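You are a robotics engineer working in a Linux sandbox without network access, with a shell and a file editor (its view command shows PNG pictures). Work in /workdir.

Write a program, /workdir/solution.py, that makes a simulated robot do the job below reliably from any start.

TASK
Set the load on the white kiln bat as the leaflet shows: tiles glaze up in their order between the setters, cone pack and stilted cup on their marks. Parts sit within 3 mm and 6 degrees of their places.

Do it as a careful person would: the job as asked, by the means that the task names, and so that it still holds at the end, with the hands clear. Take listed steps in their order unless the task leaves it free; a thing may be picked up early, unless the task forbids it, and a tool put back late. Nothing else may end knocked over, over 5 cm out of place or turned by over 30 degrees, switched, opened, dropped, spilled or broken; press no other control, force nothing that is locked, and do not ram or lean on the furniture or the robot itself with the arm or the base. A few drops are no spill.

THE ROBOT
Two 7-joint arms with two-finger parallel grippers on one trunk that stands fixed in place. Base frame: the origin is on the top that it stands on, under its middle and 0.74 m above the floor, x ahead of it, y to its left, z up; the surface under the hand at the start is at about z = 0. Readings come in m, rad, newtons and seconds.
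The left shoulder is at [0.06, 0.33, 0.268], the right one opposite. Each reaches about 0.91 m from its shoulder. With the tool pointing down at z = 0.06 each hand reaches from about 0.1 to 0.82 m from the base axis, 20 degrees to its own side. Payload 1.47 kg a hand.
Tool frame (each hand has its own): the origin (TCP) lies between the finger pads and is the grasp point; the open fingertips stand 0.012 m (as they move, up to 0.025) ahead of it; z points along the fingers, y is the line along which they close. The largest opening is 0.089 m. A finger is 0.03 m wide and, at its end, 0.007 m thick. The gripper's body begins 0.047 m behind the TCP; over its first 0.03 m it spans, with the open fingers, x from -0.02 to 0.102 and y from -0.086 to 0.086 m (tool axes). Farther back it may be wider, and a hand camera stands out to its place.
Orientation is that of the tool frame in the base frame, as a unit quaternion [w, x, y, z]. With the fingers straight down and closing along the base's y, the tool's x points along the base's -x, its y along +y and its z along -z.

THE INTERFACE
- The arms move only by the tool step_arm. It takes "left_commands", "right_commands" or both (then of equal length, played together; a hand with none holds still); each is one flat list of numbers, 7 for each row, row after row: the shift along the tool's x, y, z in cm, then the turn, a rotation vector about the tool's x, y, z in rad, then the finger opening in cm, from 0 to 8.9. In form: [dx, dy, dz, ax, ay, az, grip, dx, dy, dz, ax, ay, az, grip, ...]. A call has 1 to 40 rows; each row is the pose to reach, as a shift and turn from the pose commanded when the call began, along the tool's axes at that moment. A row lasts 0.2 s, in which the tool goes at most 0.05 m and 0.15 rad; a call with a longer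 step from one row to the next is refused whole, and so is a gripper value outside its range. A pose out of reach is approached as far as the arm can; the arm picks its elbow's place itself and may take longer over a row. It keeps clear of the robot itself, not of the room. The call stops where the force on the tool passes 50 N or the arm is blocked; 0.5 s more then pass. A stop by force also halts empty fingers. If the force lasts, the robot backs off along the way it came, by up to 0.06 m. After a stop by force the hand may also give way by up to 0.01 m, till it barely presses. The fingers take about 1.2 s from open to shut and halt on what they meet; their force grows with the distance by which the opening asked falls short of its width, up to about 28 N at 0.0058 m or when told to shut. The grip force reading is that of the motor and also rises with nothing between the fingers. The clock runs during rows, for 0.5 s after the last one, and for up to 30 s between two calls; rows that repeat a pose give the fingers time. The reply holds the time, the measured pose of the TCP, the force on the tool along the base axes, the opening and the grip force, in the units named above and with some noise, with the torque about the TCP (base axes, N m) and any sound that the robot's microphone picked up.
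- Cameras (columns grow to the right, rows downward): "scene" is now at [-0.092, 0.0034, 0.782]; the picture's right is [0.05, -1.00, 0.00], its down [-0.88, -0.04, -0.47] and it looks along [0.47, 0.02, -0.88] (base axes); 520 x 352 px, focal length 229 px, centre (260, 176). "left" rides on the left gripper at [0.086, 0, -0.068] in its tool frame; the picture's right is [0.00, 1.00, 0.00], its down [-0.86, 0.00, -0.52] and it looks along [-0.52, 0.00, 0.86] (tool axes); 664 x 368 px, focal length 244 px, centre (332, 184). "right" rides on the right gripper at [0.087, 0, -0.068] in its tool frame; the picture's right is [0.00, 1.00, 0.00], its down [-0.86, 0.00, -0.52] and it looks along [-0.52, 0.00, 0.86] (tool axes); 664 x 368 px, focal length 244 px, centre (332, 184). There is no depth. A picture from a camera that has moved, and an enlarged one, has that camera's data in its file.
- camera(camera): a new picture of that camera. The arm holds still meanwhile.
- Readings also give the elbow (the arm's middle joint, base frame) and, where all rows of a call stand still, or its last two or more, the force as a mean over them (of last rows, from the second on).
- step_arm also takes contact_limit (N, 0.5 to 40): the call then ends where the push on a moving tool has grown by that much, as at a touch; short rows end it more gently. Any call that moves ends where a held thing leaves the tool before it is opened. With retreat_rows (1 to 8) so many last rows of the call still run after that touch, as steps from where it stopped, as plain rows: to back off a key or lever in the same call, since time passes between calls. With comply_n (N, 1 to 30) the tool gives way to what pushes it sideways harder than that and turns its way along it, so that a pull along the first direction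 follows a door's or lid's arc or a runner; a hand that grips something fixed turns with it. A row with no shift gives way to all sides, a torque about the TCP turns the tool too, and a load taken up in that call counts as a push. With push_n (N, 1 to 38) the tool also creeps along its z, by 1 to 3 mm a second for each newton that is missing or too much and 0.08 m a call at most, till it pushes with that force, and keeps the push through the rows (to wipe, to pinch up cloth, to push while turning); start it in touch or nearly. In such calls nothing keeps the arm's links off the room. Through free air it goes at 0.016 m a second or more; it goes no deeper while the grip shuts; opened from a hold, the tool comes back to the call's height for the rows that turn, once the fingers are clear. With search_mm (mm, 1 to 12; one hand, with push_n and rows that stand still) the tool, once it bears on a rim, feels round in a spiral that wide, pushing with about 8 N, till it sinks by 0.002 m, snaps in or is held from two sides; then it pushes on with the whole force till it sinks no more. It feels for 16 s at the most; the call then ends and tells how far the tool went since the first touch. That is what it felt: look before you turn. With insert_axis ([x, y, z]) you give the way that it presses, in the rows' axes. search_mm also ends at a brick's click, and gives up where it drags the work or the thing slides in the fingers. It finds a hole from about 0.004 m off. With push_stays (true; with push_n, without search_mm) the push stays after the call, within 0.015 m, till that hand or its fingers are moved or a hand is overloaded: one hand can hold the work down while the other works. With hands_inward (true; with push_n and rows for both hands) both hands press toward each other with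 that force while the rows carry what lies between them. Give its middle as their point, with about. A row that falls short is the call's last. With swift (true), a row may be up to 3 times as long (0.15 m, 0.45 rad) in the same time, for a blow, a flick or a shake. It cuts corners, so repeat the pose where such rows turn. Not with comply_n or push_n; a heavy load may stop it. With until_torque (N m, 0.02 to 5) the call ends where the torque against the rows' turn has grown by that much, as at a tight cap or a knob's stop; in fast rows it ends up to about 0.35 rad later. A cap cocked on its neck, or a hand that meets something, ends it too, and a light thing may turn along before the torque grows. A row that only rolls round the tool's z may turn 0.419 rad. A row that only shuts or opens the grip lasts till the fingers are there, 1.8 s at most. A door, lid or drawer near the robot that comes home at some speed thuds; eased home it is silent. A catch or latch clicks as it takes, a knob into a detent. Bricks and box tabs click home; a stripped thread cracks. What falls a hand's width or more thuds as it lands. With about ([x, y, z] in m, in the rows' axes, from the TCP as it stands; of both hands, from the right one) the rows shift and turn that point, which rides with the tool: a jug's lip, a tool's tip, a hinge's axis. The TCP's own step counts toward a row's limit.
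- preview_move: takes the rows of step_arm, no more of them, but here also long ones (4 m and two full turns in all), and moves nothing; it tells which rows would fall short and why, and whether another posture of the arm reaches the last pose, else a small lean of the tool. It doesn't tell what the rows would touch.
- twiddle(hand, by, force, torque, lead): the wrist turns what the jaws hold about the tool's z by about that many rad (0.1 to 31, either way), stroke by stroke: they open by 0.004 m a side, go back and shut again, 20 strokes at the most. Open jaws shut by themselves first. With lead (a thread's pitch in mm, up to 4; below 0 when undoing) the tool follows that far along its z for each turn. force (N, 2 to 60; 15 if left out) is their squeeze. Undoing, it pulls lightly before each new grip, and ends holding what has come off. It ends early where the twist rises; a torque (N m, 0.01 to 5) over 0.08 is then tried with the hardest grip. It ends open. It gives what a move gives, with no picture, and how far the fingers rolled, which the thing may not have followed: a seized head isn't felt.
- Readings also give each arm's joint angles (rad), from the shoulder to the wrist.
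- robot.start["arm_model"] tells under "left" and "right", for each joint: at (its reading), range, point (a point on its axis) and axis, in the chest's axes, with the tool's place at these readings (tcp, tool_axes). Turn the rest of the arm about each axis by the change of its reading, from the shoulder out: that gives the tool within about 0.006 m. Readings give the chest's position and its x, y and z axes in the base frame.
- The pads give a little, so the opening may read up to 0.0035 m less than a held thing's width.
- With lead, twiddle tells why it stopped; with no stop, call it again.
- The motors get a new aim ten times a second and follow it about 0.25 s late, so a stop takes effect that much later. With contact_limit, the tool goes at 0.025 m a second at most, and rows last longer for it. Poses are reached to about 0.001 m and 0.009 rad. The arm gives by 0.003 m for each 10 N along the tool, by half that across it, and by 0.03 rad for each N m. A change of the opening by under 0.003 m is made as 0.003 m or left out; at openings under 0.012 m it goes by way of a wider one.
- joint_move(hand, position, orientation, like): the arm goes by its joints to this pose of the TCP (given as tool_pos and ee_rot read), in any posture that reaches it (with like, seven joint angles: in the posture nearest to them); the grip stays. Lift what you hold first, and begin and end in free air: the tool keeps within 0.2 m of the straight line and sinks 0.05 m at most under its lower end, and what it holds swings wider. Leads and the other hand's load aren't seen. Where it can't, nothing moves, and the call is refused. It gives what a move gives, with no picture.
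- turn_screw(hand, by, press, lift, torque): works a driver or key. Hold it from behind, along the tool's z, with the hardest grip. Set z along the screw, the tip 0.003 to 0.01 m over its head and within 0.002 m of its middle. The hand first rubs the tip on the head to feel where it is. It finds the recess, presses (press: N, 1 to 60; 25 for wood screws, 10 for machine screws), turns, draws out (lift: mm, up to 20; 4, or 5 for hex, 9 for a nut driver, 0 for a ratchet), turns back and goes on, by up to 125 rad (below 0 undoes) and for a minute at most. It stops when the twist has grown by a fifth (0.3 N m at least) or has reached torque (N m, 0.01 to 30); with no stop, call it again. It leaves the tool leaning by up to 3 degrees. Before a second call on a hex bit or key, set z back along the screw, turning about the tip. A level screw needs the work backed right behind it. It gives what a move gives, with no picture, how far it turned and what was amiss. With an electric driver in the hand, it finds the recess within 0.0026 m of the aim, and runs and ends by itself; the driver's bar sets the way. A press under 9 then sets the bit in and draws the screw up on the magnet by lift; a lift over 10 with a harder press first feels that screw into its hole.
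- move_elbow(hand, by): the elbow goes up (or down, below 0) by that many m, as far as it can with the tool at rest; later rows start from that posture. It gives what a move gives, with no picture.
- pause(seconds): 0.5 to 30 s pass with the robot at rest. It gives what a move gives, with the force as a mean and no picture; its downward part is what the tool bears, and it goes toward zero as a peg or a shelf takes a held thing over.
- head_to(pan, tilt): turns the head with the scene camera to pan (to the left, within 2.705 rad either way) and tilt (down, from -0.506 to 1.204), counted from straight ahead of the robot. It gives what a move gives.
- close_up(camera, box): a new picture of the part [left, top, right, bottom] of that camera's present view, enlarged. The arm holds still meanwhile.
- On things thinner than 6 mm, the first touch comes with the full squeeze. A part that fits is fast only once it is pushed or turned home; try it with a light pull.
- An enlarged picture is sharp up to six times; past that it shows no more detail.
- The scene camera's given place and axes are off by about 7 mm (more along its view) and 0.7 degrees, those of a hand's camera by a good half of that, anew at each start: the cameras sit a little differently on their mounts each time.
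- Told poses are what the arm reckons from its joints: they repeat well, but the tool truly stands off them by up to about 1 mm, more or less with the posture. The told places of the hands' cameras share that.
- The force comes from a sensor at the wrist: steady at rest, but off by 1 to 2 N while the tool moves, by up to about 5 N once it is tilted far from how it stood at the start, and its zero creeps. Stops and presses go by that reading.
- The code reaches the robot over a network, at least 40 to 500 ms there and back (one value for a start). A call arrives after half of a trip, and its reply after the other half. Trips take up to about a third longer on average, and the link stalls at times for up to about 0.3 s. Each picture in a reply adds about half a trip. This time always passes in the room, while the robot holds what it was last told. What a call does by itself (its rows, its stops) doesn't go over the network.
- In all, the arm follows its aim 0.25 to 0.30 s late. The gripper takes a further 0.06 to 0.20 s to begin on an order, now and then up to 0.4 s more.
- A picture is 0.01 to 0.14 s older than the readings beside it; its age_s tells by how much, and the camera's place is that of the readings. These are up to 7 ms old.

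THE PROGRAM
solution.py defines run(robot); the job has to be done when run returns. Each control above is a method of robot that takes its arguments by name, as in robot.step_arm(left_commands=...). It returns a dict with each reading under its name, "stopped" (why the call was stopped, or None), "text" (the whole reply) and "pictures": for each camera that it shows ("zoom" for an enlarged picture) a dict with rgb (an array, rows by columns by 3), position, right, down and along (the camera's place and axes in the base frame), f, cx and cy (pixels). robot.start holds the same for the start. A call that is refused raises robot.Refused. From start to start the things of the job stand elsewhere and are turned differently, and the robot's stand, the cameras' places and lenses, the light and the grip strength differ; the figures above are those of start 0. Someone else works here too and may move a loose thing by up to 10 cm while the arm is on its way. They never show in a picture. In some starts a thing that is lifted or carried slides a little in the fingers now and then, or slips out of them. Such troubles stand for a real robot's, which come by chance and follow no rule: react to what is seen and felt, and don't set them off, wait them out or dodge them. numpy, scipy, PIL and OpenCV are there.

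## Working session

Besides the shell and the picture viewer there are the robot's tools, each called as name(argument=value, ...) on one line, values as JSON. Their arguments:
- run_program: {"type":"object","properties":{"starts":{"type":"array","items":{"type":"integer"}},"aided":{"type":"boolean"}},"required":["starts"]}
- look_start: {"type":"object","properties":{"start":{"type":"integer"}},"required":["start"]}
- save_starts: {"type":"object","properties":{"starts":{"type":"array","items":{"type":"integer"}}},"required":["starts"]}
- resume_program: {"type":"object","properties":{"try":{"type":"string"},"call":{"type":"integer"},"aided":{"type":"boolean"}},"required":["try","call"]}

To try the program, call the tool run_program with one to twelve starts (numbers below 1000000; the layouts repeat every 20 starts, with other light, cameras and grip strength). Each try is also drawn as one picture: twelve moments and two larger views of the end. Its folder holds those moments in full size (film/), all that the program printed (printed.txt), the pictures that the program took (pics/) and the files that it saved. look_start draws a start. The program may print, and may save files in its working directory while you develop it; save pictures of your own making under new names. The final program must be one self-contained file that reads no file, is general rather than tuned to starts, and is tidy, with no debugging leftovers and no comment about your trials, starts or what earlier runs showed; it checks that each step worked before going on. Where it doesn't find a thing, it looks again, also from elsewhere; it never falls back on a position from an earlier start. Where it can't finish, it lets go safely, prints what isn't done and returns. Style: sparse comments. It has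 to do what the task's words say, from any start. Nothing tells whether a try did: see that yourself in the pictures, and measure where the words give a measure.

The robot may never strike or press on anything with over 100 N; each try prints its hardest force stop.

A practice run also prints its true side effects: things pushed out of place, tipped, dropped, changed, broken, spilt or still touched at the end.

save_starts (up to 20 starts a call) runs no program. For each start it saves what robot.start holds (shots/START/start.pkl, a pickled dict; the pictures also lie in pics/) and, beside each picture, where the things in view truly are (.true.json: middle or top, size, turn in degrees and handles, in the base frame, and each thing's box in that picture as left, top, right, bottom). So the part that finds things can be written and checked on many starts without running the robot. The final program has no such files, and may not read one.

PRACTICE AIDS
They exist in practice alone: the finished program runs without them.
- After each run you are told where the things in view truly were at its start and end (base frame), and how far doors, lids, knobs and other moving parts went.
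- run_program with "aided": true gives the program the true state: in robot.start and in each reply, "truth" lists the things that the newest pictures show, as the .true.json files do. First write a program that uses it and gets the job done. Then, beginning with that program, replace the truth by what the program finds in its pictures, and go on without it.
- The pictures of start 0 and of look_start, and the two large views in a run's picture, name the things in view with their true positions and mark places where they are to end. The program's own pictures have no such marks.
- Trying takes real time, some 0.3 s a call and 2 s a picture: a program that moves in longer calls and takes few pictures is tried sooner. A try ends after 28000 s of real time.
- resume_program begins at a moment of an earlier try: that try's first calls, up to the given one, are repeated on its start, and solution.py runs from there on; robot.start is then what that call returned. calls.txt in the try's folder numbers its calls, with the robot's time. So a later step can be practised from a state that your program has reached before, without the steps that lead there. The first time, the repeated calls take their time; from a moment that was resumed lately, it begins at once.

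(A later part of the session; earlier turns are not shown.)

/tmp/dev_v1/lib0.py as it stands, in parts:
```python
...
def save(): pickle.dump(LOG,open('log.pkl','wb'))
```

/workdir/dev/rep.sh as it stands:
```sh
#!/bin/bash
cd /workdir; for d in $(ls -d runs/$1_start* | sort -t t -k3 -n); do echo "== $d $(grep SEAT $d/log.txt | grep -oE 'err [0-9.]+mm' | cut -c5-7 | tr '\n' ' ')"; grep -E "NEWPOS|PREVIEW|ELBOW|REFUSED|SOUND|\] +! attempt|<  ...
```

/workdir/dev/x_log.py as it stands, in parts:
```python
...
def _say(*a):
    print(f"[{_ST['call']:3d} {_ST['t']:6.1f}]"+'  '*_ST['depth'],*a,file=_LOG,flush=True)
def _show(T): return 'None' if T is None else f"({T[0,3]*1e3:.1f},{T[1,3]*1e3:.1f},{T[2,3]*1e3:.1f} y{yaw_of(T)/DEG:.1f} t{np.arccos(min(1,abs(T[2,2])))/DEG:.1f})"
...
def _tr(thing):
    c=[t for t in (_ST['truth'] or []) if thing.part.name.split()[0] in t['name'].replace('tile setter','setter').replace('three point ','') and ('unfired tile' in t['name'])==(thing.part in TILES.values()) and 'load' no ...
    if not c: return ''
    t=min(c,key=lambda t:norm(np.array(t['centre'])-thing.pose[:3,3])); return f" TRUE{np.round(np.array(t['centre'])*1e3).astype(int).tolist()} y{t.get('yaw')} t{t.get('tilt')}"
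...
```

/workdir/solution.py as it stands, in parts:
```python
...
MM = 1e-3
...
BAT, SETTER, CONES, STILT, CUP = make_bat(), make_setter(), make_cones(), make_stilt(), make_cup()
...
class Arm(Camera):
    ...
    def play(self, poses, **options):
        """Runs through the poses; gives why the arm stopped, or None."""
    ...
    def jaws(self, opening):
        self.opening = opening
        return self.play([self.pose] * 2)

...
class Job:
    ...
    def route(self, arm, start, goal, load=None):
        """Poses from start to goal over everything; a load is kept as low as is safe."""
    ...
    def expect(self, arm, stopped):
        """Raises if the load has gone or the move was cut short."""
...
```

```bash
cd /workdir; dev/rep.sh 016 130 | grep -v PREVIEW; for s in 46 53; do echo "=== $s"; grep -B9 -A16 "! pick" runs/016_start$s/log.txt | cut -c1-190; done
```

```text
== runs/016_start42 0.5 0.8 0.4 0.8 0.3 0.4 0.3 0.6 0.3 0.3 0.8 0.9 0.3 
[ 30   87.8]     < refresh  green tile(451.2,255.8,12.0 y1.6 t0.0)+11 
[ 81  178.7]     < refresh  setter(364.9,390.8,18.0 y83.5 t0.0)+64 
[101  213.0]     < refresh  green tile(452.8,245.7,12.0 y0.3 t0.0)+10 
== runs/016_start43 0.2 0.9 0.5 0.9 0.5 1.2 0.9 0.3 0.1 0.8 1.1 0.4 1.6 
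[147  307.0]   < lower False  
[223  452.2] ELBOW move_elbow [-0.7, -0.3, -0.0, 2.1, -0.0, 1.4, -1.6] None
== runs/016_start44 0.6 0.8 0.6 0.4 0.5 0.7 0.5 1.6 0.6 0.3 0.9 1.6 1.0 
== runs/016_start45 0.4 0.8 0.7 0.5 0.6 0.9 0.2 1.0 0.8 0.0 0.4 1.3 0.4 
[ 59  128.7]   < lower False  
[ 66  137.0]   < lower False  
[130  233.3]     < refresh  setter(284.6,-139.4,18.0 y92.9 t0.0)+31 
== runs/016_start46 1.0 0.4 0.3 0.6 0.6 0.5 0.3 0.6 0.8 0.3 1.0 0.6 0.3 
[ 82  173.7]     < refresh  pink tile(434.8,60.0,12.0 y0.1 t0.0)+10 
[ 85  180.4] ! attempt Mishap('the fingers did not close on it')
[ 90  186.3] ! attempt Mishap('the setter is not where it was')
[110  225.7]     < refresh  pink tile(444.0,69.1,12.0 y0.2 t0.0)+13 
== runs/016_start47 0.5 0.7 0.2 0.3 0.5 0.8 0.5 0.8 0.7 0.3 0.5 0.8 0.4 
[ 39   99.2] ! attempt Mishap('it slipped out of the fingers')
[159  298.6] ! attempt Mishap('it slipped out of the fingers')
== runs/016_start48 0.3 0.7 0.5 1.0 0.7 1.0 0.3 0.7 0.7 0.4 0.6 0.7 0.7 
== runs/016_start49 0.4 0.7 0.2 0.4 0.3 0.2 0.6 0.3 0.7 1.0 1.5 0.5 1.3 
[ 43  103.6]     < refresh  yellow tile(409.0,-11.8,12.0 y1.6 t0.0)+10 
== runs/016_start50 0.4 0.4 0.6 1.0 0.5 0.3 0.9 0.3 0.2 1.2 1.1 0.1 1.1 
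== runs/016_start51 0.4 1.2 0.7 0.2 0.7 0.7 0.2 0.6 1.0 0.5 0.7 0.5 0.6 
[164  299.7]   < lower False  
[177  316.8]     < refresh  stilt(236.6,-149.2,12.0 y34.4 t0.0)+94 
== runs/016_start52 0.6 0.2 0.4 0.3 0.7 0.7 0.0 0.4 0.3 0.5 0.3 0.3 1.1 
== runs/016_start53 0.6 0.6 0.4 1.1 0.4 0.4 1.1 0.6 0.4 0.4 1.6 0.9 0.1 
[173  312.0] ! attempt Mishap('the fingers did not close on it')
[178  327.8]     < refresh  stilt(328.8,-42.2,12.0 y36.0 t0.0)+64 
=== 46
[ 78  160.4] > attempt setter step
[ 78  160.4]   > approach setter(414.2,247.0,18.0 y157.5 t0.0) (298.2,80.3,64.0 y-89.9 t0.0)
[ 79  169.0]     r 34r->(350.6,-574.7,320.0 y51.6 t0.0) lag[-1.1, -2.1, -0.6, -0.1, -0.0, 0.4] gap65.9 F[0.3, 0.5, 0.0]   [0.4, -0.6, -0.8, 2.1, -0.4, 1.5, -1.2]
[ 81  173.7]     l 19r->(414.2,247.0,119.6 y-22.5 t0.0) lag[-0.4, 0.2, -0.6, -0.1, -0.1, 0.2] gap65.9 F[0.3, -0.1, 0.2]   [0.2, -0.2, 0.1, 2.6, 0.0, 0.7, -0.2]
[ 82  173.7]     < refresh  pink tile(434.8,60.0,12.0 y0.1 t0.0)+10 
[ 83  173.7]     < measure  setter(414.9,248.2,18.0 y157.4 t0.0)q1.00,1.00,1.00 
[ 83  173.7]   < approach plan(left c0.5 G(0.0,0.0,41.6 y0.0 t0.0) o[66. 66.] 180->0)  
[ 84  178.9]     l 18r->(414.9,248.2,59.6 y-22.6 t0.0) lag[0.3, -0.2, 0.5, -0.1, -0.1, 0.1] gap65.9 F[0.2, -0.3, 0.4] {'contact_limit': 5}  [0.2, -0.0, 0.1, 2.6, 0.0, 0.5, -0.2]
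[ 85  180.4]     l 2r->(415.2,248.2,59.1 y-22.7 t0.2) lag[0.0, 0.0, 0.0, -0.0, 0.0, -0.0] gap42.0 F[0.2, -0.1, 0.3]   
[ 85  180.4]   ! pick Mishap('the fingers did not close on it')
[ 85  180.4] ! attempt Mishap('the fingers did not close on it')
[ 85  180.4] > recover
[ 86  182.9]   l 9r->(415.2,248.2,119.1 y-22.7 t0.2) lag[-0.0, 0.0, -0.4, -0.0, 0.0, -0.0] gap42.0 F[-0.1, 0.0, -0.2]   
[ 86  182.9] > attempt setter step
[ 86  182.9]   > approach setter(414.9,248.2,18.0 y-22.6 t0.0) (298.2,80.3,64.0 y-89.9 t0.0)
[ 88  186.3]     l 8r->(409.7,250.3,122.7 y-22.6 t14.3) lag[-0.5, -0.0, -0.0, 0.4, 0.0, -0.2] gap65.9 F[0.1, -0.2, -0.1]   
[ 90  186.3]     ! measure Mishap('the setter is not where it was')
[ 90  186.3]   ! approach Mishap('the setter is not where it was')
[ 90  186.3] ! attempt Mishap('the setter is not where it was')
[ 90  186.3] > recover
[ 91  189.8]   l 2r->(409.3,250.5,122.6 y-22.3 t14.3) lag[0.1, -0.0, 0.0, 0.0, -0.0, 0.0] gap80.0 F[0.2, -0.1, 0.0]   
[ 92  192.1]   l 8r->(409.4,250.5,182.6 y-22.3 t14.3) lag[-0.2, 0.4, 0.5, 0.1, 0.1, 0.0] gap80.0 F[0.0, 0.1, -0.1]   
[ 92  192.1] > attempt setter step
[ 92  192.1]   > hunt (414.9,248.2,18.0 y-22.6 t0.0)
[ 93  197.1]     l 21r->(422.5,277.2,170.0 y-104.7 t0.0) lag[0.0, -0.1, -0.3, 0.1, 0.4, 0.1] gap80.0 F[0.1, 0.1, 0.0]   [0.4, -0.3, -0.2, 2.5, -0.1, 0.9, -1.6]
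[ 94  197.1]   < hunt  [setter(283.0,-215.8,18.0 y95.1 t0.0) green tile(438.0,143.6,20.0 y0.5 t0.0) pink tile(434.8,60.0,12.0 y0.1 t0.0) cone pack(450.0,-181.1,12.0 y-89.6 t0.0) stilt(376.9,
=== 53
[167  300.2]   < inspect  SEAT cone pack(68.6,35.8,-0.0 y-0.1 t0.0) err 0.6mm 0.1deg 
[167  300.2] < attempt True  cpu1.3
[167  300.2] > attempt stilt step
[167  300.2]   > approach stilt(388.7,-69.3,12.0 y31.7 t0.0) (283.3,65.1,28.0 y-88.3 t0.0)
[169  305.7]     l 17r->(386.0,-74.1,97.6 y-28.3 t0.0) lag[-0.7, 0.7, 0.4, 0.1, -0.3, 0.0] gap56.7 F[-0.3, 0.2, 0.0]   [1.7, 0.5, -0.8, 2.0, 0.5, 0.9, 0.1]
[171  305.7]     < measure  stilt(387.5,-68.7,12.0 y31.7 t0.0)q0.98,0.99,0.99 
[171  305.7]   < approach plan(left c2.1 G(0.0,5.5,25.6 y180.0 t0.0) o[57. 57.] 120->-120)  
[172  310.3]     l 17r->(384.9,-73.6,37.6 y-28.3 t0.0) lag[-0.3, 0.2, -0.0, -0.2, 0.1, 0.0] gap56.7 F[-0.2, 0.0, 0.1] {'contact_limit': 5}  [1.6, 0.6, -0.7, 2.0, 0.6, 0.7, -0.0]
[173  312.0]     l 2r->(384.5,-73.6,37.6 y-28.4 t0.2) lag[-0.0, -0.0, 0.0, 0.0, -0.0, -0.0] gap32.9 F[0.0, 0.0, 0.0]   
[173  312.0]   ! pick Mishap('the fingers did not close on it')
[173  312.0] ! attempt Mishap('the fingers did not close on it')
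[173  312.0] > recover
[174  314.3]   l 8r->(384.5,-73.6,97.6 y-28.4 t0.2) lag[0.3, -0.6, -0.6, 0.0, -0.0, -0.0] gap32.9 F[-0.1, 0.0, 0.0]   
[174  314.3] > attempt stilt step
[174  314.3]   > approach stilt(387.5,-68.7,12.0 y151.7 t0.0) (283.3,65.1,28.0 y-88.3 t0.0)
[175  321.8]     l 34r->(350.5,574.8,320.0 y-51.6 t0.0) lag[0.8, -0.2, -1.0, 0.3, 0.0, 0.0] gap32.9 F[-0.2, -0.1, 0.1]   [0.7, -0.8, -1.0, 2.1, -0.6, 1.6, -1.0]
[177  327.8]     r 26r->(384.9,-73.6,97.6 y151.7 t0.0) lag[0.1, 1.1, -1.2, -0.0, 0.4, 0.0] gap56.7 F[0.1, -0.3, -0.3]   [1.0, 0.0, -0.4, 2.4, 0.0, 0.7, -2.0]
[178  327.8]     < refresh  stilt(328.8,-42.2,12.0 y36.0 t0.0)+64 
[180  330.7]     r 8r->(326.5,-47.2,97.6 y156.0 t0.0) lag[-0.2, -0.1, -0.0, 0.0, -0.4, -0.1] gap56.7 F[0.1, -0.4, -0.2]   
[182  330.7]     < measure  stilt(328.6,-42.3,12.0 y36.1 t0.0)q1.00,1.00,1.00 
[182  330.7]   < approach plan(right c2.1 G(0.0,5.5,25.6 y0.0 t0.0) o[57. 57.] 120->-120)  
[183  335.8]     r 18r->(326.3,-47.3,37.6 y156.1 t0.0) lag[-0.3, 0.2, 0.6, -0.3, 0.1, 0.1] gap56.7 F[0.1, -0.5, -0.4] {'contact_limit': 5}  [1.2, 0.1, -0.4, 2.6, 0.1, 0.5, -2.0]
[184  337.9]     r 2r->(326.7,-47.2,37.0 y156.0 t0.3) lag[0.6, -0.6, -0.3, -0.0, 0.0, -0.1] gap40.9 F[0.3, -0.4, -0.1]   
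[186  340.1]     r 6r->(325.9,-47.5,57.3 y156.1 t0.3) lag[-0.4, -0.1, 0.3, -0.0, -0.0, 0.1] gap40.9 F[0.2, -0.2, -0.5]   
[186  340.1]   < pick  q0.84,0.86 grip[-0.4, 0.6, 0.3, 0.3, 0.1, 1.0] bias[0.1, 0.0, 0.1, 0.0, -0.1, 0.0] 
[187  343.9]   r 16r->(280.6,60.8,88.3 y150.7 t0.3) lag[-0.0, 0.2, 0.7, 0.3, 0.1, -0.1] gap40.9 F[0.0, -0.4, -0.6]   [1.3, 0.2, -0.2, 2.3, 0.1, 0.7, -1.6]
```

```bash
cd /workdir; for s in 016_start43 016_start45 016_start51 012_start38; do echo "=== $s"; grep -B7 -A7 "lower False" runs/$s/log.txt | cut -c1-200 | sed -e 's/lag\[[^]]*\]//' -e 's/\] *\[[-0-9., ]*\]$/]/' -e "s/{'contact_limit': /{/" -e 's/STOP stopped in/STOP/' | cut -c1-165 | grep -v "sight_bat"; done
```

```text
=== 016_start43
[141  294.8]   < pick  q0.93,0.94 grip[0.4, -0.6, -0.6, 0.0, 0.0, -0.0] bias[0.3, -0.0, 0.2, -0.0, -0.6, -0.0] 
[142  299.6]   l 20r->(302.5,75.6,196.2 y-90.9 t0.0)  gap50.0 F[0.3, -0.6, -0.8]
[143  299.6]   < regauge  q0.90,0.92 free[-0.1, 0.3, -0.0, -0.0, 0.2, 0.0] used[0.0, 0.3, 0.1, -0.0, 0.0, 0.0](302.6,76.0,170.4 y-91.1 t0.3) 
[144  299.6]   < sight_place (301.6,75.0,136.0 y-90.9 t0.0) q0.98 
[145  303.1]     l 8r->(302.0,75.4,173.1 y-91.0 t0.0)  gap50.0 F[0.2, -0.7, -0.8] {4}  
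[146  305.4]     l 13r->(302.0,75.4,155.1 y-91.0 t0.0)  gap50.0 F[0.2, -0.8, 0.2] {3} STOP row 7 (left hand): the force on the tool cha
[147  307.0]     l 9r->(302.0,75.4,155.1 y-91.0 t0.0)  gap50.0 F[-0.1, -0.4, 0.5] {3} STOP row 4 (left hand): the force on the tool ch
[147  307.0]   < lower False  
[148  309.0]   l 6r->(302.3,75.5,186.6 y-91.0 t0.1)  gap50.0 F[0.3, -0.6, -1.0]   
[149  310.5]   l 3r->(302.0,75.4,196.1 y-91.0 t0.0)  gap50.0 F[0.3, -0.6, -1.0]   
[150  310.5]   < regauge  q0.92,0.91 free[0.2, -0.0, -5.8, -0.0, -0.4, -0.1] used[-0.0, -0.0, -5.8, -0.0, 0.0, -0.1](301.2,75.3,165.2 y-91.0 t0.3) 
[151  310.5]   < sight_place (301.8,75.0,136.0 y-90.9 t0.0) q0.97 
[152  313.0]   l 3r->(302.3,75.4,202.0 y-90.9 t0.0)  gap50.0 F[0.1, -0.6, -1.0]   
[153  313.0]   < regauge  q0.91,0.94 free[0.1, -0.1, 0.4, -0.0, -0.5, -0.0] used[-0.0, -0.1, 0.4, 0.0, -0.0, -0.0](302.2,74.4,171.5 y-91.2 t0.2) 
[154  313.0]   < sight_place (301.7,75.0,136.0 y-91.1 t0.0) q0.97 
=== 016_start45
[ 54  122.8]   l 16r->(308.8,184.5,105.1 y-92.6 t0.0)  gap50.0 F[-0.3, -0.1, -2.6]
[ 55  122.8]   < regauge  q0.98,0.98 free[-0.3, -0.4, -0.4, -0.0, -0.0, 0.0] used[-0.0, -0.4, -0.0, -0.0, -0.0, 0.0](309.0,184.5,62.9 y-92.2 t0.2) 
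[ 56  122.8]   < sight_place (309.2,184.8,28.0 y-92.5 t0.0) q0.99 
[ 57  125.5]     l 8r->(309.2,184.7,82.1 y-92.6 t0.0)  gap50.0 F[-0.4, -0.3, -2.2] {4}  
[ 58  127.5]     l 12r->(309.2,184.7,64.1 y-92.6 t0.0)  gap50.0 F[0.1, 0.0, -2.4] {3} STOP row 7 (left hand): the force on the tool ch
[ 59  128.7]     l 9r->(309.2,184.7,64.1 y-92.6 t0.0)  gap50.0 F[-0.4, 0.2, -1.7] {3} STOP row 3 (left hand): the force on the tool chan
[ 59  128.7]   < lower False  
[ 60  130.5]   l 6r->(309.0,184.6,95.1 y-92.8 t0.2)  gap50.0 F[-0.3, -0.2, -2.3]   
[ 61  131.7]   l 3r->(309.2,184.7,105.1 y-92.6 t0.0)  gap50.0 F[-0.3, 0.0, -2.1]   
[ 62  131.7]   < regauge  q0.84,0.98 free[-1.4, -0.0, -2.9, 0.0, 2.3, -0.2] used[-1.4, -0.0, -2.9, 0.0, 2.3, -0.2](309.6,186.0,60.8 y-92.8 t2.1) 
[ 63  131.7]   < sight_place (309.3,184.8,28.0 y-92.5 t0.0) q0.98 
[ 64  134.4]     l 8r->(309.3,185.0,85.0 y-92.4 t2.3)  gap50.0 F[-0.4, -0.3, -2.2] {4}  
[ 65  136.0]     l 12r->(309.3,185.0,67.0 y-92.4 t2.3)  gap50.0 F[-0.4, -0.3, -2.3] {3} STOP row 5 (left hand): the force on the tool c
[ 66  137.0]     l 11r->(309.3,185.0,67.0 y-92.4 t2.3)  gap50.0 F[0.2, 0.6, -1.7] {3} STOP row 2 (left hand): the force on the tool cha
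[ 66  137.0]   < lower False  
[ 67  138.8]   l 6r->(308.9,185.0,101.3 y-92.3 t2.2)  gap50.0 F[-0.2, 0.3, -2.5]   
[ 68  140.1]   l 3r->(309.3,185.0,108.0 y-92.4 t2.3)  gap50.0 F[-0.4, -0.2, -2.5]   
[ 69  140.1]   < regauge  q0.97,0.85 free[1.2, 0.1, -1.7, 0.0, -2.2, 0.1] used[1.2, 0.1, -1.7, 0.0, -2.2, 0.1](309.5,183.7,61.1 y-92.3 t2.1) 
[ 70  140.1]   < sight_place (309.1,184.7,28.0 y-92.5 t0.0) q0.97 
[ 71  142.7]     l 8r->(309.0,184.4,86.7 y-92.5 t0.1)  gap50.0 F[-0.4, 0.1, -2.1] {4}  
[ 72  145.3]     l 13r->(309.0,184.4,68.7 y-92.5 t0.1)  gap50.0 F[0.0, -0.3, -2.4] {3} STOP row 10 (left hand): the force on the tool c
=== 016_start51
[159  293.4]   l 3r->(279.0,-46.9,97.0 y-88.8 t2.8)  gap22.1 F[-0.1, -0.4, -0.9]   
[160  293.4]   < regauge  q0.85,0.58 free[-0.6, -0.1, -1.1, -0.0, -0.5, 0.3] used[0.0, -0.1, 0.1, -0.0, -0.0, 0.2](279.4,-48.3,63.5 y-88.6 t0.2) 
[161  293.4]   < sight_place (279.3,-48.5,28.0 y-88.9 t0.0) q0.97 
[162  296.3]     l 8r->(279.1,-46.8,74.0 y-89.0 t2.8)  gap22.1 F[-0.3, -0.2, -0.4] {4}  
[163  298.3]     l 12r->(279.1,-46.8,56.0 y-89.0 t2.8)  gap22.1 F[-0.2, -0.5, 0.3] {3} STOP row 7 (left hand): the force on the tool chang
[164  299.7]     l 8r->(279.1,-46.8,56.0 y-89.0 t2.8)  gap22.1 F[-0.1, -0.2, 0.3] {3} STOP row 4 (left hand): the force on the tool chang
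[164  299.7]   < lower False  
[165  301.5]   l 6r->(279.3,-47.2,85.9 y-89.1 t2.9)  gap22.1 F[-0.1, -0.1, -0.7]   
[166  302.8]   l 3r->(279.1,-46.8,97.0 y-89.0 t2.8)  gap22.1 F[-0.1, -0.1, -0.6]   
[167  302.8]   < regauge  q0.88,0.81 free[-0.4, 0.3, -3.9, -0.0, 1.0, -0.0] used[-0.0, 0.4, -3.8, -0.0, -0.0, -0.0](279.6,-49.1,59.1 y-89.1 t0.4) 
[168  302.8]   < sight_place (279.5,-48.8,28.0 y-88.9 t0.0) q0.90 
[169  305.5]     l 7r->(278.9,-47.1,77.7 y-89.0 t2.8)  gap22.1 F[-0.3, -0.1, -0.6] {4}  
[170  308.1]     l 13r->(278.9,-47.1,59.7 y-89.0 t2.8)  gap22.1 F[-0.1, -0.2, 0.2] {3} STOP row 10 (left hand): the force on the tool cha
=== 012_start38
[ 88  217.8]   l 3r->(230.1,163.7,114.2 y-87.9 t25.8)  gap50.0 F[0.2, 0.2, -1.6]   
[ 89  217.8]   < regauge  q0.99,0.62 free[1.0, -1.0, 0.6, 0.1, -0.0, -0.1] used[-0.0, -0.1, 0.1, 0.0, 0.0, -0.1](229.9,173.4,63.2 y-87.9 t0.2) 
[ 90  217.8]   < sight_place (230.3,174.5,28.0 y-87.9 t0.0) q1.00 
[ 91  220.9]     l 8r->(230.4,163.6,91.1 y-87.9 t25.8)  gap50.0 F[0.1, 0.1, -1.2] {4}  
[ 92  223.1]     l 13r->(230.4,163.6,73.1 y-87.9 t25.8)  gap50.0 F[0.4, 0.4, -1.5] {3} STOP row 7 (left hand): the force on the tool ch
[ 93  224.5]     l 9r->(230.4,163.6,73.1 y-87.9 t25.8)  gap50.0 F[0.4, 0.3, -1.9] {3} STOP row 3 (left hand): the force on the tool chan
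[ 93  224.5]   < lower False  
[ 94  226.4]   l 6r->(230.3,163.7,103.8 y-87.9 t25.6)  gap50.0 F[0.2, 0.5, -1.7]   
[ 95  227.8]   l 3r->(230.4,163.6,114.1 y-87.9 t25.8)  gap50.0 F[0.2, 0.1, -1.5]   
[ 96  227.8]   < regauge  q0.99,0.65 free[0.9, -0.7, 0.6, 0.0, -0.0, -0.0] used[-0.0, 0.2, 0.2, -0.0, 0.0, -0.0](229.8,174.3,63.0 y-88.1 t0.2) 
[ 97  227.8]   < sight_place (230.3,174.6,28.0 y-88.0 t0.0) q0.97 
[ 98  231.0]     l 8r->(230.2,163.7,90.9 y-87.8 t25.8)  gap50.0 F[0.4, 0.0, -1.8] {4}  
[ 99  233.3]     l 13r->(230.2,163.7,72.9 y-87.8 t25.8)  gap50.0 F[0.5, 0.6, -1.3] {3} STOP row 8 (left hand): the force on the tool 
```

```bash
cd /workdir; for f in $(grep -l "slipped out" runs/01*/log.txt); do echo "== $f"; awk '/< pick|> approach/{a=$0} /held thing left/{print prev; print $0; want=1} /< measure/{if(want){print $0; want=0}} {if($0 ~ /^\[[ 0-9.]*\] +[lr] [0-9]+r/) prev=$0}' $f | sed -e 's/F\[[^]]*\]//' -e "s/{'contact_limit': /{/" -e 's/STOP stopped in/STOP/' | cut -c1-135; done
```

```text
== runs/010_start18/log.txt
[105  233.3]     l 6r->(336.9,413.0,79.6 y27.4 t0.0) lag[0.6, 0.4, 0.1, 0.2, -0.3, -0.1] gap50.0    
[106  236.0]   l 25r->(229.6,175.0,140.7 y-87.9 t0.1) lag[-129.9, -102.3, 49.0, 0.1, -0.1, -73.4] gap42.4   STOP row 11 (left hand): th
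[114  250.2]     < measure  setter(335.6,347.0,18.0 y2.4 t0.0)q1.00,1.00,1.00 TRUE[336, 347, 35] y2.0 t0 
== runs/011_start10/log.txt
[105  220.3]     l 6r->(427.0,87.9,64.6 y-89.0 t0.3) lag[0.0, -0.4, 0.1, -0.0, 0.0, 0.0] gap49.9    
[106  222.0]   l 15r->(288.7,21.1,159.6 y-89.0 t0.3) lag[-36.7, -94.5, 21.3, -0.1, 0.2, -0.1] gap41.7   STOP row 6 (left hand): the hel
[114  237.0]     < measure  green tile(395.6,79.2,17.7 y79.7 t11.2)q0.98,0.56,0.56,0.47 TRUE[394, 79, 23] y-100.0 t11 
== runs/011_start3/log.txt
[105  204.2]     l 2r->(443.9,139.3,44.7 y-90.8 t0.2) lag[0.0, 0.1, 0.0, 0.2, -0.0, -0.0] gap50.0    
[107  206.2]     l 6r->(443.8,139.3,64.7 y-90.8 t0.0) lag[0.1, -0.1, -0.1, 0.0, 0.0, 0.0] gap39.5   STOP row 6 (left hand): the held th
[115  216.0]     < measure  green tile(443.4,140.9,20.0 y1.0 t0.0)q0.99,0.99,0.99,0.51,0.48 TRUE[443, 141, 26] y-89.0 t0 
== runs/012_start37/log.txt
[ 52  112.3]     r 6r->(238.8,255.1,79.4 y93.2 t0.3) lag[-0.5, -0.5, -0.3, -0.0, -0.0, 0.0] gap50.0    
[ 53  114.7]   r 16r->(250.8,70.1,104.4 y89.1 t0.3) lag[66.9, 1.1, 5.0, -0.0, 0.2, -1.5] gap41.6   STOP row 10 (right hand): the held t
[ 61  131.6]     < measure  setter(250.3,176.7,26.5 y92.6 t10.2)q1.00,0.11,0.13,0.18 
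== runs/012_start38/log.txt
[ 46  130.9]     r 2r->(376.2,6.6,44.3 y91.9 t0.2) lag[0.1, 0.0, -0.2, -0.0, 0.0, 0.0] gap50.0    
[ 48  133.1]     r 6r->(376.2,6.7,64.5 y91.9 t0.2) lag[0.0, -0.3, 0.2, -0.0, 0.0, 0.0] gap41.6   STOP row 6 (right hand): the held thin
[ 56  150.8]     < measure  blue tile(375.0,6.5,20.0 y1.7 t0.0)q0.99,0.99,0.99,0.51,0.47 
[164  349.4]     r 6r->(224.9,-120.8,80.1 y97.3 t0.4) lag[-0.0, -0.4, 0.2, 0.0, -0.0, 0.0] gap50.0    
[165  351.9]   r 26r->(231.0,173.1,177.1 y92.3 t0.4) lag[-213.9, 5.2, 87.6, 0.4, -0.1, -3.9] gap42.0   STOP row 10 (right hand): the he
[173  369.1]     < measure  setter(243.1,-78.0,18.0 y93.0 t0.0)q1.00,1.00,1.00 
== runs/016_start47/log.txt
[ 38   96.7]     r 6r->(376.6,-84.7,65.4 y91.7 t0.3) lag[-0.3, -0.2, 0.8, 0.0, 0.0, 0.0] gap50.0    
[ 39   99.2]   r 18r->(232.8,86.0,88.4 y91.3 t0.3) lag[-80.0, 83.9, 18.0, 0.0, -0.0, -0.3] gap42.0   STOP row 9 (right hand): the held 
[ 47  115.4]     < measure  blue tile(332.3,-17.6,23.6 y1.6 t27.4)q0.97,0.35,0.42,0.35 
[158  297.3]     l 6r->(374.0,74.0,65.1 y-88.5 t0.1) lag[-0.5, -0.5, 0.4, 0.0, 0.0, 0.0] gap50.0    
[159  298.6]   l 20r->(233.8,85.8,196.1 y-88.6 t0.1) lag[14.6, -140.6, 108.5, 0.2, 0.2, -0.1] gap42.0   STOP row 4 (left hand): the hel
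[167  309.3]     < measure  pink tile(377.2,73.4,20.0 y1.4 t0.0)q0.98,0.99,0.99,0.50,0.48 
```

```bash
cd /workdir; cat > dev/x_drop.py <<'E'

# ---- development only: lets go of the load on purpose, to exercise the recovery
_DROPS={}; _WANT=lambda part: 3 if part in (CUP,CONES,STILT) else 1
_travel=Job.travel
def _t(s,arm,goal,roughly=False):
    load=s.load
    if load and load.arm is arm and not roughly and not getattr(load,'tried',0):
        load.tried=1
        key=(load.part.name,sum(st.done for st in s.steps))
        path=s.route(arm,arm.pose,goal,load)
        if _DROPS.get(key,0)<_WANT(load.part) and len(path)>5:
            _DROPS[key]=_DROPS.get(key,0)+1
            rng=np.random.default_rng(int(_ST['t']*1000))
            k=int(rng.integers(2,min(12,len(path)-1)))
            arm.play(path[:k]); _say('DROP',load.part.name,_show(load.pose))
            arm.jaws(load.part.width+4*MM); arm.jaws(load.part.width-8*MM)
            r=s.robot.camera(camera='scene')
            load.thing.pose=load.pose; _say('LANDED',load.part.name,_tr(load.thing),'gap',round(arm.gap*1e3))
            s.expect(arm,None)
    return _travel(s,arm,goal,roughly)
Job.travel=_t
E
cat dev/p[0-9]_*.py dev/x_log.py dev/x_drop.py > solution.py; python3 -m py_compile solution.py
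```

```text
(no output)
```

run_program(starts=[1,5,9,14], aided=true)

```text
start 1: the program ran to its end; ended at 728 s after 431 calls; force stops 0; side effects: none; picture: runs/017_start1/film.png
truly, at the start (base frame, m): test kiln bat middle [0.249, 0.021, 0.022], turned -84.0 degrees; blue unfired tile middle [0.401, -0.083, 0.026], turned -84.0 degrees; tile setter middle [0.208, 0.258, 0.035], turned -80.0 degrees; yellow unfired tile middle [0.393, -0.004, 0.026], turned -84.0 degrees; tile setter middle [0.336, 0.282, 0.035], turned -90.0 degrees; green unfired tile middle [0.376, 0.155, 0.026], turned -84.0 degrees; tile setter middle [0.259, -0.219, 0.035], turned -79.0 degrees; pink unfired tile middle [0.384, 0.076, 0.026], turned -84.0 degrees; witness cone pack middle [0.421, -0.167, 0.041], turned -84.0 degrees; three point stilt middle [0.352, -0.174, 0.02], turned -84.0 degrees; teal unfired cup middle [0.407, -0.254, 0.036], turned -84.0 degrees; kiln load leaflet middle [0.59, 0.046, 0.133], turned -91.0 degrees; kiln load ware board middle [0.301, 0.027, 0.01], turned -84.0 degrees; teal t-shirt middle [0.268, -0.465, 0.035], its own corners (two of the hem, then the upper outer ends) [[0.188, -0.459, 0.002], [0.267, -0.439, 0.001], [0.286, -0.563, 0.001], [0.208, -0.391, 0.003]], the middle of its top edge [0.361, -0.517, 0.002], 18% lying open
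truly, at the end (base frame, m): test kiln bat middle [0.25, 0.021, 0.022], turned -84.0 degrees; blue unfired tile middle [0.247, 0.075, 0.034], turned 5.0 degrees; tile setter middle [0.244, 0.076, 0.045], turned -84.0 degrees; yellow unfired tile middle [0.29, 0.075, 0.05], turned -84.0 degrees; tile setter middle [0.341, 0.282, 0.035], turned -90.0 degrees; green unfired tile middle [0.375, 0.169, 0.026], turned -85.0 degrees; tile setter middle [0.26, -0.219, 0.035], turned -79.0 degrees; pink unfired tile middle [0.209, 0.257, 0.018], turned -90.0 degrees; witness cone pack middle [0.421, -0.167, 0.041], turned -84.0 degrees; three point stilt middle [0.352, -0.174, 0.02], turned -84.0 degrees; teal unfired cup middle [0.407, -0.254, 0.036], turned -84.0 degrees; blue towel middle [0.327, 0.491, 0.019], its own corners [[0.384, 0.573, 0.001], [0.434, 0.426, 0.002], [0.338, 0.416, 0.029], [0.213, 0.531, 0.001]], 25% lying open; teal t-shirt middle [0.268, -0.465, 0.035], its own corners (two of the hem, then the upper outer ends) [[0.188, -0.459, 0.002], [0.267, -0.439, 0.001], [0.286, -0.563, 0.001], [0.208, -0.391, 0.003]], the middle of its top edge [0.361, -0.517, 0.002], 18% lying open; folded teal t-shirt middle [0.105, -0.718, 0.031], turned -89.0 degrees; folded teal t-shirt middle [0.114, -0.713, 0.01], turned -91.0 degrees
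blue tile: it slipped out of the fingers
blue tile: it slipped out of the fingers
setter: it slipped out of the fingers
yellow tile: it slipped out of the fingers
yellow tile: it slipped out of the fingers
yellow tile: it slipped out of the fingers
yellow tile: it does not settle on its place
yellow tile: it does not settle on its place
yellow tile: it does not settle on its place
yellow tile: it does not settle on its place
yellow tile: it does not settle on its place
Stopped: gave up on the yellow tile. Not done: yellow tile, setter, green tile, setter, pink tile, cone pack, stilt, cup.
calls 431 sim 728s real 338s

start 5: the program ran to its end; ended at 431 s after 252 calls; force stops 0; side effects: none; picture: runs/017_start5/film.png
truly, at the start (base frame, m): test kiln bat middle [0.307, 0.13, 0.022], turned -92.0 degrees; blue unfired tile middle [0.442, 0.005, 0.026], turned -92.0 degrees; tile setter middle [0.301, 0.371, 0.035], turned -88.0 degrees; yellow unfired tile middle [0.446, 0.085, 0.026], turned -92.0 degrees; tile setter middle [0.452, 0.418, 0.035], turned -15.0 degrees; green unfired tile middle [0.452, 0.245, 0.026], turned -92.0 degrees; tile setter middle [0.282, -0.109, 0.035], turned -87.0 degrees; pink unfired tile middle [0.449, 0.165, 0.026], turned -92.0 degrees; witness cone pack middle [0.449, -0.08, 0.041], turned -92.0 degrees; three point stilt middle [0.38, -0.078, 0.02], turned -92.0 degrees; teal unfired cup middle [0.423, -0.164, 0.036], turned -92.0 degrees; kiln load leaflet middle [0.627, 0.088, 0.133], turned -89.0 degrees; kiln load ware board middle [0.359, 0.128, 0.01], turned -92.0 degrees
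truly, at the end (base frame, m): test kiln bat middle [0.307, 0.13, 0.022], turned -92.0 degrees; blue unfired tile middle [0.309, 0.185, 0.034], turned -92.0 degrees; tile setter middle [0.31, 0.185, 0.045], turned -92.0 degrees; yellow unfired tile middle [0.366, 0.153, 0.052], turned -89.0 degrees; tile setter middle [0.452, 0.418, 0.035], turned -15.0 degrees; green unfired tile middle [0.452, 0.246, 0.026], turned -93.0 degrees; tile setter middle [0.282, -0.109, 0.035], turned -87.0 degrees; pink unfired tile middle [0.301, 0.371, 0.018], turned -90.0 degrees; witness cone pack middle [0.449, -0.08, 0.041], turned -92.0 degrees; three point stilt middle [0.38, -0.078, 0.02], turned -92.0 degrees; teal unfired cup middle [0.423, -0.164, 0.036], turned -92.0 degrees; blue towel middle [0.377, 0.591, 0.019], its own corners [[0.434, 0.673, 0.001], [0.484, 0.526, 0.002], [0.388, 0.516, 0.029], [0.263, 0.631, 0.001]], 25% lying open; folded teal t-shirt middle [0.155, -0.618, 0.031], turned -89.0 degrees; teal t-shirt middle [0.318, -0.365, 0.035], its own corners (two of the hem, then the upper outer ends) [[0.238, -0.359, 0.002], [0.317, -0.339, 0.001], [0.336, -0.463, 0.001], [0.258, -0.292, 0.003]], the middle of its top edge [0.411, -0.417, 0.002], 18% lying open; folded teal t-shirt middle [0.163, -0.613, 0.01], turned -91.0 degrees
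blue tile: it slipped out of the fingers
setter: it slipped out of the fingers
yellow tile: it slipped out of the fingers
yellow tile: it slipped out of the fingers
Stopped: gave up on the yellow tile. Not done: yellow tile, setter, green tile, setter, pink tile, cone pack, stilt, cup.
calls 252 sim 431s real 197s

start 9: the program ran to its end; ended at 1437 s after 697 calls; force stops 0; side effects: none; picture: runs/017_start9/film.png
truly, at the start (base frame, m): test kiln bat middle [0.258, 0.031, 0.022], turned -88.0 degrees; blue unfired tile middle [0.403, -0.083, 0.026], turned -88.0 degrees; tile setter middle [0.224, 0.236, 0.035], turned 27.0 degrees; yellow unfired tile middle [0.4, -0.003, 0.026], turned -88.0 degrees; tile setter middle [0.363, 0.285, 0.035], turned -94.0 degrees; green unfired tile middle [0.394, 0.156, 0.026], turned -88.0 degrees; tile setter middle [0.251, -0.209, 0.035], turned -83.0 degrees; pink unfired tile middle [0.397, 0.076, 0.026], turned -88.0 degrees; witness cone pack middle [0.416, -0.168, 0.041], turned -88.0 degrees; three point stilt middle [0.347, -0.17, 0.02], turned -88.0 degrees; teal unfired cup middle [0.388, -0.264, 0.036], turned 152.0 degrees; kiln load ware board middle [0.31, 0.033, 0.01], turned -88.0 degrees; kiln load leaflet middle [0.581, -0.04, 0.133], turned -93.0 degrees; teal t-shirt middle [0.268, -0.465, 0.035], its own corners (two of the hem, then the upper outer ends) [[0.188, -0.459, 0.002], [0.267, -0.439, 0.001], [0.286, -0.563, 0.001], [0.208, -0.392, 0.003]], the middle of its top edge [0.361, -0.517, 0.002], 18% lying open
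truly, at the end (base frame, m): test kiln bat middle [0.259, 0.031, 0.022], turned -88.0 degrees; blue unfired tile middle [0.256, 0.086, 0.034], turned 2.0 degrees; tile setter middle [0.257, 0.085, 0.045], turned 92.0 degrees; yellow unfired tile middle [0.257, 0.086, 0.07], turned -88.0 degrees; tile setter middle [0.258, 0.084, 0.117], turned -89.0 degrees; green unfired tile middle [0.257, 0.085, 0.106], turned 1.0 degrees; tile setter middle [0.257, 0.084, 0.081], turned -88.0 degrees; pink unfired tile middle [0.397, 0.075, 0.026], turned -88.0 degrees; witness cone pack middle [0.416, -0.168, 0.041], turned -88.0 degrees; three point stilt middle [0.347, -0.171, 0.02], turned -88.0 degrees; teal unfired cup middle [0.388, -0.264, 0.036], turned 152.0 degrees; blue towel middle [0.327, 0.491, 0.019], its own corners [[0.384, 0.573, 0.001], [0.434, 0.426, 0.002], [0.338, 0.416, 0.029], [0.213, 0.531, 0.001]], 25% lying open; teal t-shirt middle [0.268, -0.465, 0.035], its own corners (two of the hem, then the upper outer ends) [[0.188, -0.459, 0.002], [0.267, -0.439, 0.001], [0.286, -0.563, 0.001], [0.208, -0.392, 0.003]], the middle of its top edge [0.361, -0.517, 0.002], 18% lying open; folded teal t-shirt middle [0.105, -0.718, 0.031], turned -89.0 degrees; folded teal t-shirt middle [0.113, -0.713, 0.01], turned -91.0 degrees
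blue tile: it slipped out of the fingers
setter: it slipped out of the fingers
yellow tile: it slipped out of the fingers
setter: it slipped out of the fingers
setter: it does not settle on its place
setter: it does not settle on its place
setter: it slipped out of the fingers
setter: it does not settle on its place
setter: the right arm stopped: it fell short
setter: the right arm stopped: it fell short
setter: the setter sits 2.0 mm and 0.1 degrees off
green tile: it slipped out of the fingers
setter: it was not found
setter: it slipped out of the fingers
setter: the setter sits 2.9 mm and 0.1 degrees off
setter: the setter sits 2.1 mm and 0.8 degrees off
setter: the setter sits 2.3 mm and 0.7 degrees off
setter: the setter sits 2.1 mm and 0.7 degrees off
setter: the setter sits 1.8 mm and 0.7 degrees off
setter: the setter sits 1.8 mm and 0.7 degrees off
setter: the setter sits 2.4 mm and 0.6 degrees off
setter: the setter sits 2.0 mm and 0.6 degrees off
Stopped: gave up on the setter. Not done: setter, pink tile, cone pack, stilt, cup.
calls 697 sim 1437s real 699s

start 14: the program ran to its end; ended at 1005 s after 434 calls; force stops 0; side effects: none; picture: runs/017_start14/film.png
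truly, at the start (base frame, m): test kiln bat middle [0.282, 0.135, 0.022], turned 116.0 degrees; blue unfired tile middle [0.439, 0.011, 0.026], turned -89.0 degrees; tile setter middle [0.277, 0.368, 0.035], turned -85.0 degrees; yellow unfired tile middle [0.438, 0.091, 0.026], turned -89.0 degrees; tile setter middle [0.398, 0.423, 0.035], turned 79.0 degrees; green unfired tile middle [0.435, 0.251, 0.026], turned -89.0 degrees; tile setter middle [0.286, -0.112, 0.035], turned -84.0 degrees; pink unfired tile middle [0.437, 0.171, 0.026], turned -89.0 degrees; witness cone pack middle [0.451, -0.074, 0.041], turned -89.0 degrees; three point stilt middle [0.382, -0.075, 0.02], turned -89.0 degrees; teal unfired cup middle [0.429, -0.159, 0.036], turned -89.0 degrees; kiln load leaflet middle [0.631, 0.131, 0.133], turned -86.0 degrees; kiln load ware board middle [0.349, 0.129, 0.01], turned -89.0 degrees
truly, at the end (base frame, m): test kiln bat middle [0.282, 0.135, 0.022], turned 116.0 degrees; blue unfired tile middle [0.306, 0.086, 0.034], turned -64.0 degrees; tile setter middle [0.307, 0.085, 0.081], turned -64.0 degrees; yellow unfired tile middle [0.307, 0.085, 0.07], turned -64.0 degrees; tile setter middle [0.307, 0.085, 0.117], turned 116.0 degrees; green unfired tile middle [0.306, 0.085, 0.106], turned -64.0 degrees; tile setter middle [0.307, 0.086, 0.045], turned -64.0 degrees; pink unfired tile middle [0.307, 0.085, 0.142], turned 116.0 degrees; witness cone pack middle [0.332, -0.04, 0.023], turned -160.0 degrees; three point stilt middle [0.441, -0.077, 0.02], turned -120.0 degrees; teal unfired cup middle [0.429, -0.159, 0.036], turned -89.0 degrees; blue towel middle [0.377, 0.591, 0.019], its own corners [[0.434, 0.673, 0.001], [0.484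, 0.526, 0.002], [0.388, 0.516, 0.029], [0.263, 0.631, 0.001]], 25% lying open; folded teal t-shirt middle [0.155, -0.618, 0.031], turned -89.0 degrees; teal t-shirt middle [0.318, -0.365, 0.035], its own corners (two of the hem, then the upper outer ends) [[0.238, -0.359, 0.002], [0.317, -0.339, 0.001], [0.336, -0.463, 0.001], [0.258, -0.291, 0.003]], the middle of its top edge [0.411, -0.417, 0.002], 18% lying open; folded teal t-shirt middle [0.164, -0.613, 0.01], turned -91.0 degrees
blue tile: it slipped out of the fingers
setter: it slipped out of the fingers
yellow tile: it slipped out of the fingers
setter: it slipped out of the fingers
green tile: it slipped out of the fingers
setter: it slipped out of the fingers
setter: it slipped out of the fingers
pink tile: it slipped out of the fingers
cone pack: it slipped out of the fingers
cone pack: it slipped out of the fingers
cone pack: it slipped out of the fingers
cone pack: it slipped out of the fingers
Stopped: gave up on the cone pack. Not done: cone pack, stilt, cup.
calls 434 sim 1004s real 457s
```

```bash
cd /workdir; cat > dev/brief.sh <<'E'
#!/bin/bash
# brief.sh RUN FROM TO : log lines between calls, shortened
awk -v a=$2 -v b=$3 '{n=substr($0,2,4)+0; if(n>=a&&n<=b) print}' /workdir/runs/$1/log.txt | grep -vE "${4:-sight_bat|PREVIEW|NEWPOS}" | sed -E -e 's/lag\[[^]]*\]//' -e 's/ +\[[-0-9., ]*\]$//' -e "s/\{'contact_limit': /{/" -e 's/STOP stopped in/STOP/' -e 's/^\[ *([0-9]+) +[0-9.]+\] */\1 /' -e 's/F\[[^]]*\]//' -e 's/ t0\.0\)/)/g' | cut -c1-${5:-150}
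E
chmod +x dev/brief.sh; for s in 1 5 9 14; do echo "== $s"; grep -E "DROP|LANDED" runs/017_start$s/log.txt | sed -E 's/^\[ *([0-9]+) +[0-9.]+\] */\1 /' | paste - - | sed -E 's/[0-9]+ LANDED [a-z ]+//' | cut -c1-130; done
```

```text
== 1
36 DROP blue tile (359.9,-21.7,43.5 y96.7 t0.1)	TRUE[352, -25, 29] y-84.0 t29 gap 42
81 DROP setter (237.4,144.7,58.5 y97.9 t0.3)	TRUE[236, 148, 46] y-75.0 t14 gap 42
116 DROP yellow tile (270.6,66.9,79.1 y96.5 t0.3)	TRUE[288, 75, 50] y-84.0 t50 gap 42
132 DROP pink tile (300.4,184.0,69.3 y93.2 t0.3)	TRUE[299, 184, 18] y-87.0 t0 gap 42
178 DROP green tile (373.9,170.5,50.3 y-84.5 t0.2)	TRUE[374, 169, 26] y-84.0 t0 gap 42
== 5
36 DROP blue tile (428.7,32.2,43.8 y-92.1 t0.0)	TRUE[427, 35, 23] y-92.0 t13 gap 42
69 DROP setter (320.8,230.6,57.5 y-90.9 t0.3)	TRUE[315, 229, 46] y-92.0 t15 gap 42
104 DROP yellow tile (355.6,152.0,79.8 y-91.5 t0.4)	TRUE[366, 153, 52] y-89.0 t62 gap 42
126 DROP pink tile (436.2,209.5,44.0 y-91.8 t0.0)	TRUE[440, 205, 31] y-92.0 t26 gap 39
== 9
36 DROP blue tile (337.0,15.4,43.1 y92.3 t0.1)	TRUE[343, 15, 27] y-88.0 t24 gap 42
69 DROP setter (228.7,223.5,49.3 y33.3 t0.1)	TRUE[229, 223, 35] y33.0 t0 gap 42
102 DROP yellow tile (378.3,16.2,41.1 y91.8 t0.1)	TRUE[378, 18, 25] y-89.0 t17 gap 42
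143 DROP setter (328.6,176.2,94.1 y-91.0 t0.2)	TRUE[340, 171, 56] y-101.0 t45 gap 42
464 DROP green tile (321.7,126.7,114.7 y92.2 t0.1)	TRUE[462, 150, 13] y59.0 t12 gap 42
538 DROP setter (271.7,174.3,116.6 y166.8 t12.1)	TRUE[295, 172, 55] y-10.0 t44 gap 42
== 14
36 DROP blue tile (414.4,29.3,42.9 y95.6 t0.0)	TRUE[413, 24, 27] y-89.0 t18 gap 42
81 DROP setter (302.6,-45.9,49.0 y102.8 t0.2)	TRUE[302, -46, 35] y-77.0 t0 gap 42
115 DROP yellow tile (332.2,81.6,79.3 y-69.1 t0.4)	TRUE[332, 83, 72] y-69.0 t5 gap 42
148 DROP setter (280.2,365.4,38.3 y-85.4 t0.1)	TRUE[280, 365, 35] y-85.0 t0 gap 42
181 DROP green tile (423.8,224.6,44.7 y-86.4 t0.5)	TRUE[427, 222, 24] y-86.0 t13 gap 42
214 DROP setter (409.9,361.4,38.6 y-95.2 t0.1)	TRUE[403, 403, 35] y81.0 t0 gap 42
259 DROP pink tile (374.1,119.1,151.0 y-76.8 t0.2)	TRUE[403, 147, 23] y-141.0 t12 gap 42
294 DROP cone pack (424.7,-19.5,78.9 y-52.1 t0.1)	TRUE[430, -37, 41] y-42.0 t0 gap 14
310 DROP cone pack (389.5,30.5,151.7 y0.8 t0.2)	TRUE[332, -40, 23] y-160.0 t90 gap 14
326 DROP stilt (437.0,-73.1,32.5 y126.5 t0.3)	TRUE[439, -76, 20] y-113.0 t0 gap 33
342 DROP stilt (438.7,-75.4,31.5 y124.7 t0.1)	TRUE[442, -77, 20] y-115.0 t0 gap 33
```

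```bash
cd /workdir; ls runs/017_start1/film | tail -4; python3 - <<'E'
from PIL import Image
import glob
ims=[]
for s in (1,5,14,9):
    fs=sorted(f for f in glob.glob(f'/workdir/runs/017_start{s}/pics/*.png') if 'left' in f or 'right' in f)
    ims.append(Image.open(fs[-1]).convert('RGB'))
o=Image.new('RGB',(1328,736))
for k,i in enumerate(ims): o.paste(i,(k%2*664,k//2*368))
o.save('/tmp/o.png')
E
```

```text
08_429s.png
09_561s.png
10_627s.png
11_728s.png
```

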